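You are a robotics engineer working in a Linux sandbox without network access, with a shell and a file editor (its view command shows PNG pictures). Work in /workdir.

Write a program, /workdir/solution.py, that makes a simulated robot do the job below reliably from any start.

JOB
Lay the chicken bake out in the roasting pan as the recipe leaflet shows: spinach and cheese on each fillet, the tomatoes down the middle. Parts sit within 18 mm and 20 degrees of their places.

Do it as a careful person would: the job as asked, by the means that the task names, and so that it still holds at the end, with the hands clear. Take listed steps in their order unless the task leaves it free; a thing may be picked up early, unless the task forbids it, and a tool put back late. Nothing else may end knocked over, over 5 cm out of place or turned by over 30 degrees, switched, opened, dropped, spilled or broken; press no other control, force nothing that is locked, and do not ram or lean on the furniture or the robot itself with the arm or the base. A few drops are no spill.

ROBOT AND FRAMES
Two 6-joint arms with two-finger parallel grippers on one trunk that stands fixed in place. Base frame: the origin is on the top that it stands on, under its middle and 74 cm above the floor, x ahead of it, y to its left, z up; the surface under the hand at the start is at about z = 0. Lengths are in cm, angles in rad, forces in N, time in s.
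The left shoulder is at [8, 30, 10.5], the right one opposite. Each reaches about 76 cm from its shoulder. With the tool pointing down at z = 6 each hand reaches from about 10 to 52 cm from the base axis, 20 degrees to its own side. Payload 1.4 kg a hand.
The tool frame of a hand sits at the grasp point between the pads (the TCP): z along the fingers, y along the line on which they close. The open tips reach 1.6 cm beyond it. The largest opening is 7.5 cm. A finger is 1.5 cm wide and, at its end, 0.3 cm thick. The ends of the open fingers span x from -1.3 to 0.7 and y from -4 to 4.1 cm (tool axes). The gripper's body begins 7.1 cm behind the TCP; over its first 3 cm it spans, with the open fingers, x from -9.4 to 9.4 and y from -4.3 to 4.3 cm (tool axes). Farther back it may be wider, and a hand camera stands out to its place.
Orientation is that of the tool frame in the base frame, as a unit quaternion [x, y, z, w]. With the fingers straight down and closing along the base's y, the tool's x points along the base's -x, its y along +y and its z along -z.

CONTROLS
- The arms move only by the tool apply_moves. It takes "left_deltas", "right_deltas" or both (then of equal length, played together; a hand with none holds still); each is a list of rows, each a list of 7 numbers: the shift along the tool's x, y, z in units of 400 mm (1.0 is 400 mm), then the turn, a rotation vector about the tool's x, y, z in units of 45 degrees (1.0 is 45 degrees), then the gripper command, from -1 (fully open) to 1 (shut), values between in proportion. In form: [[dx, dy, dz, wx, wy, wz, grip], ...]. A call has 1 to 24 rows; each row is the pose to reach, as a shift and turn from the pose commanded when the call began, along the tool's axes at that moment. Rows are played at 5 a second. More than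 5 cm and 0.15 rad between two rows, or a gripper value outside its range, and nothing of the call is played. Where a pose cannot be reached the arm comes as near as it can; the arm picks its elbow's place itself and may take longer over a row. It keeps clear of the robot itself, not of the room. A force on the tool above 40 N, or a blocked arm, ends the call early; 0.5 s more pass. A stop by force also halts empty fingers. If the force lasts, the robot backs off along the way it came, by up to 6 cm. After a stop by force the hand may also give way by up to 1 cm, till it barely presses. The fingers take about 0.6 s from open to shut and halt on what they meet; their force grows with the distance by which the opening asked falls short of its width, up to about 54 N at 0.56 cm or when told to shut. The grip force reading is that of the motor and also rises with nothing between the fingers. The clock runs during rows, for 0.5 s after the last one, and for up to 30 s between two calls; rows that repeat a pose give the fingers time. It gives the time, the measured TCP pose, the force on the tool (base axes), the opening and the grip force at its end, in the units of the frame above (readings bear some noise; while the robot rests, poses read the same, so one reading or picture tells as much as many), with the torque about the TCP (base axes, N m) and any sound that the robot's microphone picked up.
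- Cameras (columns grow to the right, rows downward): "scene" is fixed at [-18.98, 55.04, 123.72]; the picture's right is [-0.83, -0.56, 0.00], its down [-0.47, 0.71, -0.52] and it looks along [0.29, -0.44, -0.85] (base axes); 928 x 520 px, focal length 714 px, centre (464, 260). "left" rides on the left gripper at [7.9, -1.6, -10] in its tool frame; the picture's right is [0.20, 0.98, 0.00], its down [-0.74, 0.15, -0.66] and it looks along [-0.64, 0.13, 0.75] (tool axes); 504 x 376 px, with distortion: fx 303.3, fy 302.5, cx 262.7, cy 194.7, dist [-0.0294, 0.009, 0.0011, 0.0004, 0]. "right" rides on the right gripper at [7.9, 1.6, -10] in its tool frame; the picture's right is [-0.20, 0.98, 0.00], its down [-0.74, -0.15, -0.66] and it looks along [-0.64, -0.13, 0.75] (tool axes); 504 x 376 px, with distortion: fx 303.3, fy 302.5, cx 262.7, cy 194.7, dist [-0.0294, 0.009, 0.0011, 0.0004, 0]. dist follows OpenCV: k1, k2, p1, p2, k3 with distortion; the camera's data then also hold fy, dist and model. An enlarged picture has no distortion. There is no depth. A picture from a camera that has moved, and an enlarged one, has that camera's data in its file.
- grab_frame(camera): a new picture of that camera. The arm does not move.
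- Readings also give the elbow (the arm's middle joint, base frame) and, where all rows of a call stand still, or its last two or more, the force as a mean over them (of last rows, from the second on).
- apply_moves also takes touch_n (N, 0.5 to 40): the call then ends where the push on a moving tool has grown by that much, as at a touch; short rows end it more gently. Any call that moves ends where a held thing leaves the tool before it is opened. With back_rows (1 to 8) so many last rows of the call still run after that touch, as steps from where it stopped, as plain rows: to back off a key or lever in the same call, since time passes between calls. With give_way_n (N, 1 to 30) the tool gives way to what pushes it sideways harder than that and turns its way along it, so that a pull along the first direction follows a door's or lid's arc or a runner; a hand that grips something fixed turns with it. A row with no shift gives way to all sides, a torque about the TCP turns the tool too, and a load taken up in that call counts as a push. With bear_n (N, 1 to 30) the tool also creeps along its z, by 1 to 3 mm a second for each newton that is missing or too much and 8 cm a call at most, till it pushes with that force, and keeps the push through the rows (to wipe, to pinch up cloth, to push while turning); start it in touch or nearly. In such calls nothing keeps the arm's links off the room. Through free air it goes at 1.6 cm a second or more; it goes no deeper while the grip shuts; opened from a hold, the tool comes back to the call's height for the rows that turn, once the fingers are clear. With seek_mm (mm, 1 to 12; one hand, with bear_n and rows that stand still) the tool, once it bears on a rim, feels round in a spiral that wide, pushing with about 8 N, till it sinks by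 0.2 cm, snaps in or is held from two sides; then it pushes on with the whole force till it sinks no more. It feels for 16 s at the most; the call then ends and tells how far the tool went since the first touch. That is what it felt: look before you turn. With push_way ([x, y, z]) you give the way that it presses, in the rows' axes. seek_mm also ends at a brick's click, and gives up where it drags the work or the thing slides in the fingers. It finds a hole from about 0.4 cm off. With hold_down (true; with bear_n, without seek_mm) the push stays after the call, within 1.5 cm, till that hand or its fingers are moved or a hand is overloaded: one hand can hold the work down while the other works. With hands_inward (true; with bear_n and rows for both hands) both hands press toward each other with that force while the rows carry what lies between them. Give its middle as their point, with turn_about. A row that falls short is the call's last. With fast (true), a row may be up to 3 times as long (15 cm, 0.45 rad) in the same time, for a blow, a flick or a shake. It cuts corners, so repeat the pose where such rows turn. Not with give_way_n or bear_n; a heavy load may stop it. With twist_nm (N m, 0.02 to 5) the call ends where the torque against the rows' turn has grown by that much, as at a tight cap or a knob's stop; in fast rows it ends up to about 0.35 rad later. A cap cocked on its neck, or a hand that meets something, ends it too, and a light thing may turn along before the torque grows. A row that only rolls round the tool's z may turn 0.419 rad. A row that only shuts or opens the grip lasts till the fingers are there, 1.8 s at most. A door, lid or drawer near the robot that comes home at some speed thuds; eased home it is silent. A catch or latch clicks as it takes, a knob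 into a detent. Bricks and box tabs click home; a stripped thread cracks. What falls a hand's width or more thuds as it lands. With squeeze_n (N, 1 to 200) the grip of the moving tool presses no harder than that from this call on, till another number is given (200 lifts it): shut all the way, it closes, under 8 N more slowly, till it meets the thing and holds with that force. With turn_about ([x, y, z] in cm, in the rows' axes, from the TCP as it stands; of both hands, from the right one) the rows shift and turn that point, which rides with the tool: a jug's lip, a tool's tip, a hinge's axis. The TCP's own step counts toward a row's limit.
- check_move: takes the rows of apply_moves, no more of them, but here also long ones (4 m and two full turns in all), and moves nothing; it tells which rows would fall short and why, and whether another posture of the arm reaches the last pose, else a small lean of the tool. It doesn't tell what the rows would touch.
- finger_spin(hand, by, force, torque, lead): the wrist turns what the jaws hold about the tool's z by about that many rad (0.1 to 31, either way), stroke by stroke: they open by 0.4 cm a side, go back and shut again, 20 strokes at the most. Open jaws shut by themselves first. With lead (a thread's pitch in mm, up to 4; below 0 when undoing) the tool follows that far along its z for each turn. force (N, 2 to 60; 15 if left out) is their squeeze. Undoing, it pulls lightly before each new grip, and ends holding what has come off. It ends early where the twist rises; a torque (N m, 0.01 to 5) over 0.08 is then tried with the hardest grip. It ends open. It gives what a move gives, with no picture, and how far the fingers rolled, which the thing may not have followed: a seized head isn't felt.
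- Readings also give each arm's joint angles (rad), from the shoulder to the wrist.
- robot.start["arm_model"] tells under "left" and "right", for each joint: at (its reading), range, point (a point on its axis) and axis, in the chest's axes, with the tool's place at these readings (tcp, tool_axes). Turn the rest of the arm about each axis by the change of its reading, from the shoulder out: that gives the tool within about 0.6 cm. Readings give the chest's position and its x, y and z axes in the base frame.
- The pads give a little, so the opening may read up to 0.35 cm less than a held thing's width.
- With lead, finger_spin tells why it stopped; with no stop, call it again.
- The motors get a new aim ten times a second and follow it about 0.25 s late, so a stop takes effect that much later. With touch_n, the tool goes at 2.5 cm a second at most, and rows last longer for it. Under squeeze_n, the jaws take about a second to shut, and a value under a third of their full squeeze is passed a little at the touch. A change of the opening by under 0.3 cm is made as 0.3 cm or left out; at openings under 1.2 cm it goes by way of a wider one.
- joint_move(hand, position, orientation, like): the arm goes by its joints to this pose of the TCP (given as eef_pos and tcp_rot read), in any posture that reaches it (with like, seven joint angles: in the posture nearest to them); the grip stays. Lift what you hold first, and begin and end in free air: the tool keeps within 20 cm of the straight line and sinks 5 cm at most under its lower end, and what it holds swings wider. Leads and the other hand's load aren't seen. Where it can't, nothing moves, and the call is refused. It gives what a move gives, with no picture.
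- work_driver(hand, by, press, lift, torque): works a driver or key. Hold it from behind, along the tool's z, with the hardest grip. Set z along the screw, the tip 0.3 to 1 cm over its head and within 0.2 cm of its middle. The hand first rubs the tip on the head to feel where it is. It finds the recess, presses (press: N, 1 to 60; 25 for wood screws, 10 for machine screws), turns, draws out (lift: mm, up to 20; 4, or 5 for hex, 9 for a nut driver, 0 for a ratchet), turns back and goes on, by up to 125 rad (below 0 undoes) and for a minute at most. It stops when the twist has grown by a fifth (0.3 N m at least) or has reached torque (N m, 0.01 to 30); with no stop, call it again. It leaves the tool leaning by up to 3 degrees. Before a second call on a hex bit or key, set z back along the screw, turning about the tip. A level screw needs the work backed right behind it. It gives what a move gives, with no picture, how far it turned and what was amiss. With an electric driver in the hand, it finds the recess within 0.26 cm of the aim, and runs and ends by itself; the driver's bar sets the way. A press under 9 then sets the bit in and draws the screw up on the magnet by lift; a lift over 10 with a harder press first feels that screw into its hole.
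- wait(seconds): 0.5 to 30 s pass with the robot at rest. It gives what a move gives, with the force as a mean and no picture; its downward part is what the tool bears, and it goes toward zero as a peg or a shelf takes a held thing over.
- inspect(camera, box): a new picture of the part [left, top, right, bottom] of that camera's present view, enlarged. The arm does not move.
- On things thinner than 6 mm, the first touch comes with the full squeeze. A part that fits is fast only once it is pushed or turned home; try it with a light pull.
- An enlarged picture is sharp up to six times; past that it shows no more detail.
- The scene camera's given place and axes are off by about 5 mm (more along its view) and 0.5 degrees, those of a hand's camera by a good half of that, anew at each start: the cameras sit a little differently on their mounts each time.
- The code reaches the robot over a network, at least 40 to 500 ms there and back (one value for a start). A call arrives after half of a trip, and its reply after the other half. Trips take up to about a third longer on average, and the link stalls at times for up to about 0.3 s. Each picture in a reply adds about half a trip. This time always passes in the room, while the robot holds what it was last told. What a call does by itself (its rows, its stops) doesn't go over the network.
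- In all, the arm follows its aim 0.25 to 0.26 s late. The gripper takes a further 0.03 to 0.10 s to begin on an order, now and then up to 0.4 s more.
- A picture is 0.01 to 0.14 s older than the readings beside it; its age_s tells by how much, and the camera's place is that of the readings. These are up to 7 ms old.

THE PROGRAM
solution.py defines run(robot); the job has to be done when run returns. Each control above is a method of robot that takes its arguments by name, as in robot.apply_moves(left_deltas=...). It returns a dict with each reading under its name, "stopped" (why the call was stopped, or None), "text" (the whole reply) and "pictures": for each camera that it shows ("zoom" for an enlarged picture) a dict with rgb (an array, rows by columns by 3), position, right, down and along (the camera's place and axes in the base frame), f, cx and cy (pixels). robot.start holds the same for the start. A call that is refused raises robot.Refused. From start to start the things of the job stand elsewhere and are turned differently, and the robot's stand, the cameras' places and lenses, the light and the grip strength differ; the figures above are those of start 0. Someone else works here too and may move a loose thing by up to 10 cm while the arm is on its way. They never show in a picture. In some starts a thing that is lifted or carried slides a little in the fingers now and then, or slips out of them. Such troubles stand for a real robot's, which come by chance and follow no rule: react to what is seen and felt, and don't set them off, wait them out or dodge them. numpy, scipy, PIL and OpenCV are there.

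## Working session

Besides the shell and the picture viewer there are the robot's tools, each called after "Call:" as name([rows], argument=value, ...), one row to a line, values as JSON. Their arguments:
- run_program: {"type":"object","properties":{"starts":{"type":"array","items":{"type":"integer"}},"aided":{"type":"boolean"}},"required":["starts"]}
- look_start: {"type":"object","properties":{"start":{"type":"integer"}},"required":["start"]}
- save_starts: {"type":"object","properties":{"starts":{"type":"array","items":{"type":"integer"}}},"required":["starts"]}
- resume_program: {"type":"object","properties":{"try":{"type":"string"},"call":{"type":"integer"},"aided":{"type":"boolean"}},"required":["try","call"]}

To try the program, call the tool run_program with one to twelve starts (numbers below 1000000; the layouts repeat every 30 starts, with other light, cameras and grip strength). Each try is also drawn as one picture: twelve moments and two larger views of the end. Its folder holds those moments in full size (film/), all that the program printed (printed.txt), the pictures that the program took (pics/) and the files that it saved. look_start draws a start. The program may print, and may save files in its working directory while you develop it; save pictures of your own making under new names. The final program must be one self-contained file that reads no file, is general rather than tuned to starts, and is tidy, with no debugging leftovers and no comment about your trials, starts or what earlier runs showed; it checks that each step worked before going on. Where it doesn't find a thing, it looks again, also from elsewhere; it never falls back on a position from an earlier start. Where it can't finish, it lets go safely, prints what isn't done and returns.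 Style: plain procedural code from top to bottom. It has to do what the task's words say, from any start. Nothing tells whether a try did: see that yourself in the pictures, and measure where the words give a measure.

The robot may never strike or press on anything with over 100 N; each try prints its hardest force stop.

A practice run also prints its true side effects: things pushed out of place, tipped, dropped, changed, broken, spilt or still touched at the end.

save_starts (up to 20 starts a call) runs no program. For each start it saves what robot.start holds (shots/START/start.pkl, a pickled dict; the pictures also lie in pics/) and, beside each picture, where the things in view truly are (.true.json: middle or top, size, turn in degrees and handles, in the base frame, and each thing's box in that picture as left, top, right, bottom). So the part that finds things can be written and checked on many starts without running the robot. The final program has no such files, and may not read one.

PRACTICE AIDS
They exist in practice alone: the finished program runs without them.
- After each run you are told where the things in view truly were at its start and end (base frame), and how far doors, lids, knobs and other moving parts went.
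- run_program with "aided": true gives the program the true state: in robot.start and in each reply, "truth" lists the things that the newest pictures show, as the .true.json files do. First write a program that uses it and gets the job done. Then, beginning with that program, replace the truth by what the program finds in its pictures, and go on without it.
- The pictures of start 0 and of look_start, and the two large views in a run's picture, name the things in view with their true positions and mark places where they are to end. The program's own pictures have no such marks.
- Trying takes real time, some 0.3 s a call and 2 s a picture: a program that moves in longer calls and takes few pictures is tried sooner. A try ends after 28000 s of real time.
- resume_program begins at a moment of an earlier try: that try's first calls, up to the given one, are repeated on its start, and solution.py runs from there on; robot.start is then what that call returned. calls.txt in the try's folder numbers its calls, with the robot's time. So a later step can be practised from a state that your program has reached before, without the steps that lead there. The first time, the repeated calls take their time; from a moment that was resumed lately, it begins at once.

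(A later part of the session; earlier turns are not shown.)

Call:
run_program(starts=[0,2,4,9], aided=true)

```text
start 0: the program ran to its end; ended at 2232 s after 1322 calls; force stops 0; side effects: none; picture: runs/012_start0/film.png
truly, at the start (base frame, cm): foil-lined roasting pan middle [31.3, -7.6, 2.0], turned -87.0 degrees; raw chicken fillet middle [35.3, 30.3, 1.5], turned 7.0 degrees; spinach portion middle [42.3, -30.3, 1.2], turned -90.0 degrees; mozzarella round middle [42.4, -36.0, 1.2], turned -93.0 degrees; red cherry tomato middle [28.9, -44.7, 1.7], turned -90.0 degrees; raw chicken fillet middle [37.0, 21.5, 1.5], turned -165.0 degrees; spinach portion middle [35.6, -30.3, 1.2], turned -40.0 degrees; cheddar round middle [28.9, -37.7, 1.2], turned -90.0 degrees; yellow cherry tomato middle [44.6, -45.3, 1.7], turned -38.0 degrees; raw chicken fillet middle [21.9, 27.7, 1.5], turned 15.0 degrees; spinach portion middle [28.9, -30.3, 1.2], turned 10.0 degrees; yellow cherry tomato middle [33.4, -43.7, 1.7], turned 11.0 degrees; raw chicken fillet middle [23.7, 18.8, 1.5], turned -173.0 degrees; spinach portion middle [22.2, -30.3, 1.2], turned 60.0 degrees; mozzarella round middle [35.6, -37.7, 1.2], turned -90.0 degrees; steel tray middle [32.3, -37.5, 0.6], turned -90.0 degrees
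truly, at the end (base frame, cm): foil-lined roasting pan middle [31.3, -7.6, 2.0], turned -87.0 degrees; raw chicken fillet middle [37.0, -1.2, 1.5], turned -88.0 degrees; spinach portion middle [42.3, -30.3, 1.2], turned -90.0 degrees; mozzarella round middle [42.4, -36.0, 1.2], turned -93.0 degrees; red cherry tomato middle [31.9, -17.3, 1.7], turned -18.0 degrees; raw chicken fillet middle [25.5, -1.3, 1.5], turned -88.0 degrees; spinach portion middle [36.8, -0.8, 3.4], turned 7.0 degrees; cheddar round middle [28.9, -37.7, 1.2], turned -90.0 degrees; yellow cherry tomato middle [31.6, -10.8, 1.7], turned -15.0 degrees; raw chicken fillet middle [37.2, -13.6, 1.5], turned -87.0 degrees; spinach portion middle [26.1, -14.4, 3.4], turned 46.0 degrees; yellow cherry tomato middle [31.2, -4.2, 1.7], turned 71.0 degrees; raw chicken fillet middle [25.9, -14.6, 1.5], turned -88.0 degrees; spinach portion middle [22.2, -30.3, 1.2], turned 60.0 degrees; mozzarella round middle [35.6, -37.7, 1.2], turned -90.0 degrees; red cherry tomato middle [30.9, 2.2, 1.7], turned -30.0 degrees
Not done: spinach at (6.5, 5.5), spinach at (-6.5, -5.5), mozzarella at (-6.5, 5.5), mozzarella at (6.5, -5.5), cheddar at (6.5, 5.5), cheddar at (-6.5, -5.5)
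VERDICT ['spinach (6.5, 5.5) off 11.0 0', 'spinach (-6.5, -5.5) off 11.2 0', 'mozzarella (-6.5, 5.5) off 35.9 0', 'mozzarella (6.5, -5.5) off 25.4 0', 'cheddar (6.5, 5.5) off 25.6 0', 'cheddar (-6.5, -5.5) off 36.7 0'] worst 0.7 cm 1 deg {'survey': 1, 'leg': 70, 'relay': 2, 'nodesc': 58, 'nopick': 59, 'gone': 1, 'new': 59} fz 2 cpu 204

start 2: the program ran to its end; ended at 5583 s after 3539 calls; force stops 2, the hardest at 54 N; side effects: none; picture: runs/012_start2/film.png
truly, at the start (base frame, cm): foil-lined roasting pan middle [28.9, 1.6, 2.0], turned -7.0 degrees; raw chicken fillet middle [40.9, 38.1, 1.5], turned 27.0 degrees; spinach portion middle [47.3, -20.3, 1.2], turned -90.0 degrees; mozzarella round middle [47.2, -28.7, 1.2], turned -52.0 degrees; red cherry tomato middle [32.6, -33.0, 1.7], turned -179.0 degrees; raw chicken fillet middle [40.6, 29.4, 1.5], turned -161.0 degrees; spinach portion middle [40.6, -20.3, 1.2], turned -40.0 degrees; cheddar round middle [33.9, -27.7, 1.2], turned -90.0 degrees; yellow cherry tomato middle [49.9, -37.5, 1.7], turned 149.0 degrees; raw chicken fillet middle [25.2, 34.6, 1.5], turned 19.0 degrees; spinach portion middle [33.9, -20.3, 1.2], turned 10.0 degrees; cheddar round middle [13.4, -37.1, 0.8], turned -103.0 degrees; yellow cherry tomato middle [44.1, -35.8, 1.7], turned 139.0 degrees; raw chicken fillet middle [27.5, 25.9, 1.5], turned -169.0 degrees; spinach portion middle [25.4, -21.4, 1.2], turned -70.0 degrees; mozzarella round middle [40.6, -27.7, 1.2], turned -90.0 degrees
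truly, at the end (base frame, cm): foil-lined roasting pan middle [28.9, 1.6, 2.0], turned -7.0 degrees; raw chicken fillet middle [34.8, -4.7, 1.5], turned -7.0 degrees; spinach portion middle [22.3, -2.8, 3.4], turned -42.0 degrees; mozzarella round middle [34.6, -4.5, 5.0], turned -28.0 degrees; red cherry tomato middle [38.8, 0.6, 1.7], turned -95.0 degrees; raw chicken fillet middle [22.0, -2.9, 1.5], turned -6.0 degrees; spinach portion middle [23.0, 8.3, 3.4], turned 21.0 degrees; cheddar round middle [35.6, 6.6, 5.0], turned 66.0 degrees; yellow cherry tomato middle [32.0, 1.1, 1.7], turned -140.0 degrees; raw chicken fillet middle [23.0, 7.9, 1.5], turned -6.0 degrees; spinach portion middle [34.6, -4.6, 3.4], turned 34.0 degrees; cheddar round middle [13.4, -37.1, 0.8], turned -103.0 degrees; yellow cherry tomato middle [25.6, 2.2, 1.7], turned -89.0 degrees; raw chicken fillet middle [35.9, 6.3, 1.5], turned -7.0 degrees; spinach portion middle [35.8, 6.3, 3.4], turned -119.0 degrees; mozzarella round middle [23.4, 8.5, 5.0], turned -42.0 degrees
Not done: cheddar at (-6.5, -5.5)
VERDICT ['red tomato unlisted', 'cheddar (-6.5, -5.5) off 16.9 0'] worst 0.7 cm 1 deg {'survey': 20, 'leg': 70, 'relay': 2, 'nodesc': 52, 'nopick': 53, 'new': 33, 'stop': 2, 'note': 1327} fz 4 cpu 541

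start 4: the program ran to its end; ended at 5179 s after 3142 calls; force stops 5, the hardest at 47 N; side effects: bk tomato0 broken; picture: runs/012_start4/film.png
truly, at the start (base frame, cm): foil-lined roasting pan middle [36.8, 13.9, 2.0], turned -86.0 degrees; raw chicken fillet middle [39.5, 52.1, 1.5], turned 10.0 degrees; spinach portion middle [47.3, -10.3, 1.2], turned -90.0 degrees; mozzarella round middle [47.3, -17.7, 1.2], turned -90.0 degrees; red cherry tomato middle [33.9, -24.7, 1.7], turned -90.0 degrees; raw chicken fillet middle [41.7, 43.4, 1.5], turned -162.0 degrees; spinach portion middle [40.6, -10.3, 1.2], turned -40.0 degrees; cheddar round middle [33.7, -19.7, 1.2], turned -1.0 degrees; yellow cherry tomato middle [47.3, -24.7, 1.7], turned -90.0 degrees; raw chicken fillet middle [26.3, 48.8, 1.5], turned 18.0 degrees; spinach portion middle [33.9, -10.3, 1.2], turned 10.0 degrees; cheddar round middle [13.6, -17.7, 0.8], turned -172.0 degrees; yellow cherry tomato middle [40.6, -24.7, 1.7], turned -90.0 degrees; raw chicken fillet middle [28.5, 40.0, 1.5], turned -170.0 degrees; spinach portion middle [27.2, -10.3, 1.2], turned 60.0 degrees; mozzarella round middle [40.6, -17.7, 1.2], turned -90.0 degrees
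truly, at the end (base frame, cm): foil-lined roasting pan middle [29.3, 4.8, 2.0], turned -82.0 degrees; raw chicken fillet middle [25.1, -2.2, 1.5], turned -77.0 degrees; spinach portion middle [23.3, 10.6, 3.4], turned -47.0 degrees; mozzarella round middle [22.6, -8.6, 2.4], turned -135.0 degrees; red cherry tomato middle [28.0, 14.6, 1.8], turned 43.0 degrees; raw chicken fillet middle [23.0, 10.6, 1.5], turned -83.0 degrees; spinach portion middle [35.5, -1.1, 3.4], turned -145.0 degrees; cheddar round middle [35.4, -1.2, 5.0], turned -92.0 degrees; yellow cherry tomato middle [30.0, 1.6, 1.7], turned -87.0 degrees; raw chicken fillet middle [34.1, 11.8, 1.5], turned -83.0 degrees; spinach portion middle [24.1, -7.2, 2.3], turned 19.0 degrees; cheddar round middle [13.6, -17.7, 0.8], turned -172.0 degrees; yellow cherry tomato middle [29.1, 8.2, 1.7], turned 82.0 degrees; raw chicken fillet middle [35.3, -0.7, 1.5], turned -83.0 degrees; spinach portion middle [34.1, 12.0, 3.4], turned -162.0 degrees; mozzarella round middle [34.2, 12.0, 5.0], turned -35.0 degrees
Not done: spinach at (6.5, -5.5), mozzarella at (6.5, -5.5), cheddar at (-6.5, -5.5)
VERDICT ['red tomato unlisted', 'spinach (6.5, -5.5) off 5.5 0', 'mozzarella (6.5, -5.5) off 7.6 0', 'cheddar (-6.5, -5.5) off 17.1 0'] worst 0.9 cm 5 deg {'survey': 20, 'leg': 37, 'relay': 1, 'nodesc': 16, 'nopick': 19, 'stop': 6, 'new': 4, 'note': 1245} fz 27 cpu 464

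start 9: the program ran to its end; ended at 5761 s after 3830 calls; force stops 5, the hardest at 57 N; side effects: none; picture: runs/012_start9/film.png
truly, at the start (base frame, cm): foil-lined roasting pan middle [35.2, 24.1, 2.0], turned -89.0 degrees; raw chicken fillet middle [44.1, 56.5, 1.5], turned -4.0 degrees; spinach portion middle [47.3, -0.3, 1.2], turned -90.0 degrees; mozzarella round middle [47.1, -9.9, 1.2], turned -123.0 degrees; red cherry tomato middle [33.9, -14.7, 1.7], turned -90.0 degrees; raw chicken fillet middle [44.1, 47.5, 1.5], turned -176.0 degrees; spinach portion middle [40.6, -0.3, 1.2], turned -40.0 degrees; cheddar round middle [33.9, -7.7, 1.2], turned -90.0 degrees; yellow cherry tomato middle [46.0, -17.9, 1.7], turned 134.0 degrees; raw chicken fillet middle [31.9, 57.5, 1.5], turned 124.0 degrees; spinach portion middle [33.9, -0.3, 1.2], turned 10.0 degrees; cheddar round middle [11.8, -5.1, 0.8], turned 69.0 degrees; yellow cherry tomato middle [40.6, -14.7, 1.7], turned -90.0 degrees; raw chicken fillet middle [30.5, 47.5, 1.5], turned 176.0 degrees; spinach portion middle [25.6, -0.9, 1.2], turned 81.0 degrees; mozzarella round middle [40.6, -7.7, 1.2], turned -90.0 degrees
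truly, at the end (base frame, cm): foil-lined roasting pan middle [31.9, -8.4, 2.0], turned -87.0 degrees; raw chicken fillet middle [25.6, -1.9, 1.5], turned -85.0 degrees; spinach portion middle [25.7, -1.8, 3.4], turned -31.0 degrees; mozzarella round middle [27.0, -14.9, 5.0], turned -77.0 degrees; red cherry tomato middle [31.6, 1.6, 1.7], turned 15.0 degrees; raw chicken fillet middle [37.4, -2.0, 1.5], turned -92.0 degrees; spinach portion middle [27.2, -15.0, 3.4], turned -55.0 degrees; cheddar round middle [37.7, -14.5, 5.0], turned -45.0 degrees; yellow cherry tomato middle [32.0, -11.7, 1.7], turned -120.0 degrees; raw chicken fillet middle [27.0, -15.1, 1.5], turned -84.0 degrees; spinach portion middle [37.3, -1.6, 3.4], turned 8.0 degrees; cheddar round middle [25.7, -1.7, 5.0], turned 94.0 degrees; yellow cherry tomato middle [31.8, -4.9, 1.7], turned -32.0 degrees; raw chicken fillet middle [37.6, -14.3, 1.5], turned -86.0 degrees; spinach portion middle [37.7, -14.4, 3.4], turned -148.0 degrees; mozzarella round middle [37.1, -1.6, 5.0], turned -67.0 degrees
The chicken bake is laid out.
VERDICT ['red tomato unlisted'] worst 0.6 cm 5 deg {'survey': 24, 'leg': 60, 'nodesc': 36, 'nopick': 44, 'gone': 6, 'new': 23, 'stop': 6, 'note': 2501} fz 15 cpu 581
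```

```bash
cd /workdir && wc -l src/*.py dev/debug.py && cat src/a_facts.py
```

```text
  162 src/a_facts.py
  312 src/b_world.py
  382 src/c_fit.py
  223 src/d_plan.py
  384 src/e_job.py
   86 dev/debug.py
 1549 total
"""Lay the chicken bake out in the roasting pan as the recipe leaflet shows.

The hand cameras survey the table, and the same pictures calibrate the arms. Each piece is then
looked at, picked, carried, set down and looked at again. Lengths are in cm, angles in rad.
"""
from collections import Counter
from itertools import product

import cv2
import numpy as np
from numpy.lib.stride_tricks import sliding_window_view
from scipy.linalg import block_diag
from scipy.spatial.transform import Rotation

# ---------------------------------------------------------------- the recipe and the things

# The leaflet's steps in their order: piece, and place in the pan's frame (x along its long side).
CORNERS = [(-6.5, 5.5), (6.5, -5.5), (6.5, 5.5), (-6.5, -5.5)]
RECIPE = [
    [('fillet', c) for c in CORNERS],
    [('red tomato', (-9.9, 0)), ('yellow tomato', (-3.3, 0)),
     ('yellow tomato', (3.3, 0)), ('red tomato', (9.9, 0))],
    [('spinach', c) for c in CORNERS],
    [('mozzarella', c) for c in CORNERS[:2]] + [('cheddar', c) for c in CORNERS[2:]],
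]
PLACES = [place for step in RECIPE for place in step]
NEEDED = Counter(name for name, _ in PLACES)
UNDER = {'spinach': 'fillet', 'mozzarella': 'spinach', 'cheddar': 'spinach'}


def circle(radius, n=32):
    a = np.arange(n) * 2 * np.pi / n
    return radius * np.c_[np.cos(a), np.sin(a)]


def rounded_box(length, width, radius):
    a = np.linspace(0, np.pi / 2, 7)
    arc = np.c_[np.cos(a), np.sin(a)] * radius + [length / 2 - radius, width / 2 - radius]
    return np.vstack([arc, arc[::-1] * [-1, 1], -arc, arc[::-1] * [1, -1]])


def solid(outline, layers):
    """Points on a convex body: its outline, scaled, at several heights."""
    return np.vstack([np.c_[outline * scale, np.full(len(outline), z)] for scale, z in layers])


# A fillet's narrow end points along its x.
FILLET_SIDE = np.array([[-5.05, 0.6], [-4.85, 1.15], [-4.5, 1.5], [-4, 1.83], [-3, 2.21], [-2, 2.41],
                        [-1, 2.4], [0, 2.34], [1, 2.26], [2, 2.16], [3, 1.92], [4, 1.48],
                        [4.5, 1.2], [4.9, 0.8], [5.05, 0.35]])
OUTLINE = {
    'fillet': np.vstack([FILLET_SIDE, FILLET_SIDE[::-1] * [1, -1]]),
    'red tomato': circle(1.45), 'yellow tomato': circle(1.45), 'spinach': circle(2.15),
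    'mozzarella': circle(1.85), 'cheddar': circle(1.85),
    'pan': rounded_box(31, 23, 2.6),
    'fillet tray': rounded_box(21, 29, 1.6), 'topping tray': rounded_box(24, 29, 1.6),
}
HEIGHT = {'fillet': 2.2, 'red tomato': 2.6, 'yellow tomato': 2.6, 'spinach': 1.6, 'mozzarella': 1.5,
          'cheddar': 1.5, 'pan': 4.0, 'fillet tray': 1.1, 'topping tray': 1.1}
PIECES = ['fillet', 'red tomato', 'yellow tomato', 'spinach', 'mozzarella', 'cheddar']
VESSELS = ['pan', 'fillet tray', 'topping tray']
FLOOR = 0.4  # thickness of a vessel's bottom

# What makes a thing's edge in a picture, from its underside up. White cheese shows only its top.
BALL = [(0.96 * np.cos(a), 1.3 + 1.33 * np.sin(a)) for a in np.linspace(-1.4, 1.4, 11)]
LAYERS = {
    'fillet': [(0.9, 0.05), (1, 0.8), (0.93, 1.55), ((0.76, 0.67), 2.1)],
    'red tomato': BALL, 'yellow tomato': BALL,
    'spinach': [(0.9, 0.1), (0.99, 0.8), (0.93, 1.5)],
    'mozzarella': [(0.96, 1.35)],
    'cheddar': [(0.9, 0), (0.99, 0.45), (0.99, 1.25), (0.92, 1.48)],
    'pan': [(1, 3.8)], 'fillet tray': [(1, 1.0)], 'topping tray': [(1, 1.0)],
}
BODY = {name: solid(OUTLINE[name], LAYERS[name]) for name in LAYERS}

# ---------------------------------------------------------------- the robot

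HANDS = ('left', 'right')
SIDE = {'left': -1, 'right': 1}
BASE = {'left': np.array([6.0, 30.0, 10.5]), 'right': np.array([6.0, -30.0, 10.5])}
JOINT_LOW = np.array([-2.5, -1.536, 0.035, -1.536, -1.53, -2.06])
JOINT_HIGH = np.array([2.5, 2.06, 3.054, 1.536, 1.53, 2.06])
SHOULDER, UPPER_ARM, FOREARM, WRIST, ELBOW_BEND = 2.0, 26.4, 25.22, 7.4, 0.2402
WRIST_TO_TCP = np.array([4.4, 0.0, 16.63])
TIP = 1.6  # how far the fingertips reach beyond the TCP
WIDE_OPEN = 7.5

# The right hand's camera in its tool frame (columns: right, down, along); the left one mirrors it.
CAMERA_PLACE = {hand: np.array([7.9, 1.6 * SIDE[hand], -10.0]) for hand in HANDS}
CAMERA_AXES = {'right': np.array([[-0.2032, -0.7393, -0.6419], [0.9791, -0.1524, -0.1345],
                                  [0.0017, -0.6558, 0.7549]])}
CAMERA_AXES['left'] = CAMERA_AXES['right'] * [[-1, 1, 1], [1, -1, -1], [-1, 1, 1]]

# Cross sections of a finger in the tool frame: z, least x, greatest x, thickness.
FINGER = np.array([[1.6, -0.7, 0.7, 0.3], [-1.0, -2.0, 0.7, 0.85], [-4.0, -4.5, 0.8, 1.9],
                   [-6.0, -8.5, 1.0, 2.7]])


def turn(axis, angle):
    """Rotation matrix about x, y or z (0, 1, 2); a stack of them for an array of angles."""
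    i, j = (axis + 1) % 3, (axis + 2) % 3
    rot = np.zeros(np.shape(angle) + (3, 3))
    rot[..., axis, axis] = 1
    rot[..., i, i] = rot[..., j, j] = np.cos(angle)
    rot[..., j, i] = np.sin(angle)
    rot[..., i, j] = -np.sin(angle)
    return rot


def wrap(angle):
    return (angle + np.pi) % (2 * np.pi) - np.pi


def attitude(heading, tilt):
    """Fingers down and closing level, across the heading; tilt swings their tips along it."""
    return turn(2, heading) @ turn(1, np.pi - tilt)


def forward(hand, q):
    """Place and axes of the tool for the six joint angles, or for a stack of postures."""
    q = np.moveaxis(q, -1, 0)
    fore = q[1] + q[2] - ELBOW_BEND
    pitch = q[1] + q[2] + q[3]
    out = SHOULDER + UPPER_ARM * np.sin(q[1]) + FOREARM * np.sin(fore) + WRIST * np.sin(pitch)
    up = UPPER_ARM * np.cos(q[1]) + FOREARM * np.cos(fore) + WRIST * np.cos(pitch)
    rot = turn(2, q[0]) @ turn(1, pitch) @ turn(0, q[4]) @ turn(2, q[5])
    wrist = np.stack([out * np.cos(q[0]), out * np.sin(q[0]), up], -1)
    return BASE[hand] + wrist + rot @ WRIST_TO_TCP, rot


def inverse(hand, place, rot):
    """Joint angles for one tool pose or a stack of them; NaN beyond the arm's length."""
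    w = place - rot @ WRIST_TO_TCP - BASE[hand]
    q0 = np.arctan2(w[..., 1], w[..., 0])
    m = turn(2, -q0) @ rot
    pitch = np.arctan2(m[..., 0, 2], m[..., 2, 2]) % (2 * np.pi)
    out = np.hypot(w[..., 0], w[..., 1]) - SHOULDER - WRIST * np.sin(pitch)
    up = w[..., 2] - WRIST * np.cos(pitch)
    cos = (out ** 2 + up ** 2 - UPPER_ARM ** 2 - FOREARM ** 2) / (2 * UPPER_ARM * FOREARM)
    bend = np.arccos(np.where(abs(cos) <= 1, cos, np.nan))
    q1 = np.arctan2(out, up) - np.arctan2(FOREARM * np.sin(bend), UPPER_ARM + FOREARM * cos)
    q2 = bend + ELBOW_BEND
    return np.stack([q0, q1, q2, pitch - q1 - q2, -np.arcsin(np.clip(m[..., 1, 2], -1, 1)),
                     np.arctan2(m[..., 1, 0], m[..., 1, 1])], -1)


def joint_room(q):
    """How far the tightest joint is from its limit; below zero where the pose is out of reach."""
    return np.nan_to_num(np.minimum(q - JOINT_LOW, JOINT_HIGH - q), nan=-9).min(-1)


def read_joints(hand, reply):
    a, side = reply[hand + '_joint angles'], SIDE[hand]
    return np.array([side * a[0], a[1], a[3], a[4], side * (a[5] - np.pi / 2), side * a[6]])


def finger_sections(gap, side):
    """The four corners of each cross section of one finger, in the tool frame."""
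    return np.array([[[x, side * (gap / 2 + y), z] for x in (low, high) for y in (0, thick)]
                     for z, low, high, thick in FINGER])
```

```bash
cd /workdir && cat src/d_plan.py
```

```text
# ---------------------------------------------------------------- planning grasps and ways

# A grip is a tilt of the fingers and a height of their tips over the piece's underside. A piece
# stays level only if it is set down with the grip with which it was taken.
TILTS = np.radians(np.arange(-30, 31, 5))
GRIPS = [(tilt, rise) for rise in (0.3, 0.9) for tilt in TILTS]
HEADINGS = np.radians(np.arange(-180, 180, 12))
WIDTH = {name: 2 * OUTLINE[name][:, 1].max() for name in PIECES}
SPARE = 1.0  # least opening beyond a piece's width
JOINT_MARGIN = 0.04
LEVEL = 0.2  # spacing of the maps of free room
REGRASP_COST = 3.0


def gripper_points(gap):
    """Points on the hull of the gripper, its camera and the wrist, in the tool frame."""
    points = []
    for side in (-1, 1):
        sections = finger_sections(gap, side)
        for lower, upper in zip(sections, sections[1:]):
            corners = np.linspace(lower, upper, 4, endpoint=False)
            points += [corners.reshape(-1, 3), (corners[:, :2] + corners[:, 2:]).reshape(-1, 3) / 2]
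        points.append(sections[-1])
        points.append([[x, side * 4.4, -7] for x in (-9.4, -6, -2, 1.5)])
        points.append([[x, side * 3.0, z] for x, z in ((7, -8.7), (10.2, -10), (9.5, -12.5))])
    points.append([[-9.4, 0, -7], [7, 0, -8.7], [10.2, 0, -10]])
    points += [np.c_[circle(3.8, 6) - (4.4, 0), np.full(6, z)] for z in (-13, -20, -27)]
    return np.vstack(points)


def free_room(world, without=()):
    """For each level over the table, a map of the distance to anything that reaches that level."""
    height = relief(world, without)[0]
    room = []
    for z in np.arange(0, 22, LEVEL):
        if z < 9 or len(room) % 5 == 0:
            level = cv2.distanceTransform((height <= z).astype(np.uint8), cv2.DIST_L2, 3)
            level = np.minimum((level - 0.5) * CELL, 5)
        room.append(level)
    return np.array(room)


def clearance(room, hull, place, rot, drop):
    """Least sideways distance from a hull to anything, at each tool pose, were it lower by the drop."""
    points = hull @ np.swapaxes(rot, -1, -2) + place[..., None, :]
    level = np.clip(np.rint((points[..., 2] - drop) / LEVEL).astype(int), 0, len(room) - 1)
    return room[(level, *cells(points))].min(-1)


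def grasp_clearance(room, gap, place, rot):
    hull = gripper_points(gap)
    return clearance(room, hull, place, rot, 0.1 + 0.6 * ramp(hull[:, 2], TIP, -2))


def widest_gap(room, name, grasp):
    """An opening that leaves the fingers about as much room outside as toward the piece."""
    for spare in (2.4, 2.0, 1.6, 1.3):
        if grasp_clearance(room, WIDTH[name] + spare, *grasp) > spare / 2 - 0.3:
            return WIDTH[name] + spare
    return WIDTH[name] + SPARE


def grasp_pose(name, pose, grip, heading):
    """The tool's pose that holds a piece at this pose between the ends of the pads."""
    tilt, rise = grip
    rot = attitude(heading, tilt)
    rise = rise + 0.2 * name.endswith('tomato')
    pinch = pose[:3] + [0, 0, rise + 0.7 * abs(np.sin(tilt)) + 0.6 * np.cos(tilt)]
    return pinch - rot[..., 2] * (TIP - 0.6), rot


def reach_room(world, hand, q):
    """Room to the joints' limits, both as they read and as they truly stand."""
    return np.minimum(joint_room(q), joint_room(q + arm_errors(world, hand)[OFFSETS]) + 0.02)


def hold_options(world, room, name, pose):
    """Cost and heading of each way (hand, grip, a fillet's end) to hold a piece at a pose."""
    headings = pose[3] + np.array([0, np.pi]) if name == 'fillet' else HEADINGS
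    place, rot = map(np.array, zip(*[grasp_pose(name, pose, grip, headings) for grip in GRIPS]))
    effort = np.array([[0.5 * (tilt / 0.35) ** 2 + 0.75 * (rise > 0.5)] for tilt, rise in GRIPS])
    costs = []
    for hand in HANDS:
        q = joints_for(world, hand, place, rot)
        slack = reach_room(world, hand, q)
        ok = slack > JOINT_MARGIN
        clear = np.zeros(ok.shape)
        clear[ok] = grasp_clearance(room, WIDTH[name] + SPARE, place[ok], rot[ok])
        cost = (effort + 0.4 * ramp(slack, 0.15, 0) + ramp(q[..., 2], 1.0, 0.5) + 0.1 * abs(q[..., 5])
                + 0.5 * q[..., 4] ** 2 + 3 * ramp(clear, 1.1, 0.1) ** 2)
        costs.append(np.where(ok & (clear > 0.1), cost, np.inf))
    costs = np.array(costs)
    if name == 'fillet':
        return costs, np.broadcast_to(headings, costs.shape)
    return costs.min(2, keepdims=True), headings[costs.argmin(2)][..., None]


def planned_grasp(world, room, leg, pose):
    """The leg's grip on its piece at a pose, with the best heading there; None if there is no room."""
    name, way = leg['piece']['name'], leg['way']
    costs, headings = hold_options(world, room, name, pose)
    return grasp_pose(name, pose, GRIPS[way[1]], headings[way]) if np.isfinite(costs[way]) else None


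def footprint(name, pose, scale):
    """The map's cells under a piece at a pose."""
    return cells(to_table(pose, np.vstack([OUTLINE[name] * scale * part for part in (1, 0.7, 0.35)])))


def occupants(world, name, pose):
    """The things that are in the way of a piece at this pose."""
    height, owner = relief(world)
    under = footprint(name, pose, 0.9)
    return [thing for thing in world['things'] if thing['at'] in owner[under][height[under] > pose[2] + 0.6]]


def resting_places(world, name):
    """Free poses at which a piece may be put by for a while, each with a cost; its own tray is best."""
    height = relief(world)[0]
    free = cv2.distanceTransform((height < FLOOR + 0.2).astype(np.uint8), cv2.DIST_L2, 3) * CELL
    if name == 'fillet':
        tolls, step, yaws = {'fillet tray': 0, 'pan': 0}, 3.0, np.arange(8) * np.pi / 4
    else:
        tolls, step, yaws = {'topping tray': 0, 'pan': 2, 'fillet tray': 8}, 2.0, [0]
    places = []
    for vessel in things_named(world, *tolls):
        base, half = pose_of(world, vessel), OUTLINE[vessel['name']].max(0) - 3
        for x, y, yaw in product(np.arange(-half[0], half[0], step), np.arange(-half[1], half[1], step), yaws):
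            pose = np.r_[to_table(base, np.array([x, y])), FLOOR, base[3] + yaw]
            if free[footprint(name, pose, 1)].min() > 0.9:
                places.append((pose, tolls[vessel['name']]))
    return places


def make_leg(piece, pose, ways, place=None):
    """One pick and set-down of a piece; it ends at a place of the recipe if that is given."""
    way = np.unravel_index(ways.argmin(), ways.shape)
    return {'piece': piece, 'to': pose, 'way': way, 'hand': HANDS[way[0]], 'place': place}


def plan_move(world, pieces, goal, place):
    """The first leg of the cheapest way to bring one of the pieces to the goal, or None.

    Where no one grip serves both ends, the piece is put by, once or twice, and taken again.
    """
    name, plans, takes = place[0], [], []
    for piece in pieces:
        room = free_room(world, [piece])
        take = hold_options(world, room, name, pose_of(world, piece))[0]
        leave = hold_options(world, room, name, goal)[0]
        takes.append(take)
        plans.append(((take + leave).min(), make_leg(piece, goal, take + leave, place)))
    rests = resting_places(world, name) if min(cost for cost, _ in plans) > REGRASP_COST + 2 else []
    if rests:
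        room = free_room(world)
        rest = np.array([hold_options(world, room, name, pose)[0] for pose, _ in rests])
        toll, flat = REGRASP_COST + np.array([toll for _, toll in rests]), rest.reshape(len(rest), -1)
        onward = toll + (flat + leave.ravel()).min(1)
        onward = np.minimum(onward, toll + (flat + (flat + onward[:, None]).min(0)).min(1))
        for piece, take in zip(pieces, takes):
            total = (flat + take.ravel()).min(1) + onward
            k = total.argmin()
            plans.append((total[k], make_leg(piece, rests[k][0], take + rest[k])))
    cost, leg = min(plans, key=lambda plan: plan[0])
    return leg if np.isfinite(cost) else None


def plan_putting_by(world, name, take, room):
    """The best resting pose for a piece, given the cost of each way to hold it, and the ways there."""
    best = np.inf, None, None
    for pose, toll in resting_places(world, name):
        in_pan = any(covers(world, pan, pose) for pan in things_named(world, 'pan'))
        ways = take + hold_options(world, room, name, pose)[0] + toll + 10 * in_pan
        if ways.min() < best[0]:
            best = ways.min(), pose, ways
    return best[1:]


def posture(world, hand, place, rot, pivot=None):
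    """Joint readings for a tool pose, leaning the fingers outward about the pivot if need be."""
    pivot = place if pivot is None else pivot
    out = pivot[:2] - BASE[hand][:2]
    axis = np.r_[out[1], -out[0], 0] / np.linalg.norm(out)
    lean = Rotation.from_rotvec(np.radians(np.arange(40))[:, None] * axis).as_matrix()
    q = joints_for(world, hand, pivot + lean @ (place - pivot), lean @ rot)
    q[1:, 5] = np.clip(q[1:, 5], JOINT_LOW[5] + 0.1, JOINT_HIGH[5] - 0.1)
    best = q[np.minimum(reach_room(world, hand, q), JOINT_MARGIN / 2).argmax()]
    return np.clip(best, JOINT_LOW, JOINT_HIGH)


def joint_path(postures):
    """Closely spaced postures along straight lines in joint space."""
    return np.vstack([np.linspace(start, end, 60) for start, end in zip(postures, postures[1:])])


def drawn_in(q):
    """A high posture near the arm's base, from which it can swing round freely."""
    return np.array([q[0], 0.0, 1.6, 1.4, 0.0, q[5]])


def route(world, hand, goal):
    """Postures that lead clear of everything from the arm's present one to the goal."""
    start, room = world['aim'][hand], free_room(world)
    hull = gripper_points(world['gap'][hand])
    if world['held'][hand]:
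        hull = np.vstack([hull, world['held'][hand]['points']])

    def clear(q):
        return clearance(room, hull, *true_tool(world, hand, q), 0.8).min()

    def raised(q):
        place, rot = true_tool(world, hand, q)
        return posture(world, hand, place + [0, 0, 6], rot)

    needed = min(1.5, clear(start) - 0.2, clear(goal) - 0.2)
    middle = (start + goal) / 2
    for via in ([], [0.65 * middle + 0.35 * drawn_in(middle)], [drawn_in(middle)],
                [drawn_in(start), drawn_in(goal)]):
        if clear(joint_path([start, *via, goal])) >= needed:
            return [*via, goal]
    return [raised(start), drawn_in(start), drawn_in(goal), raised(goal), goal]
```

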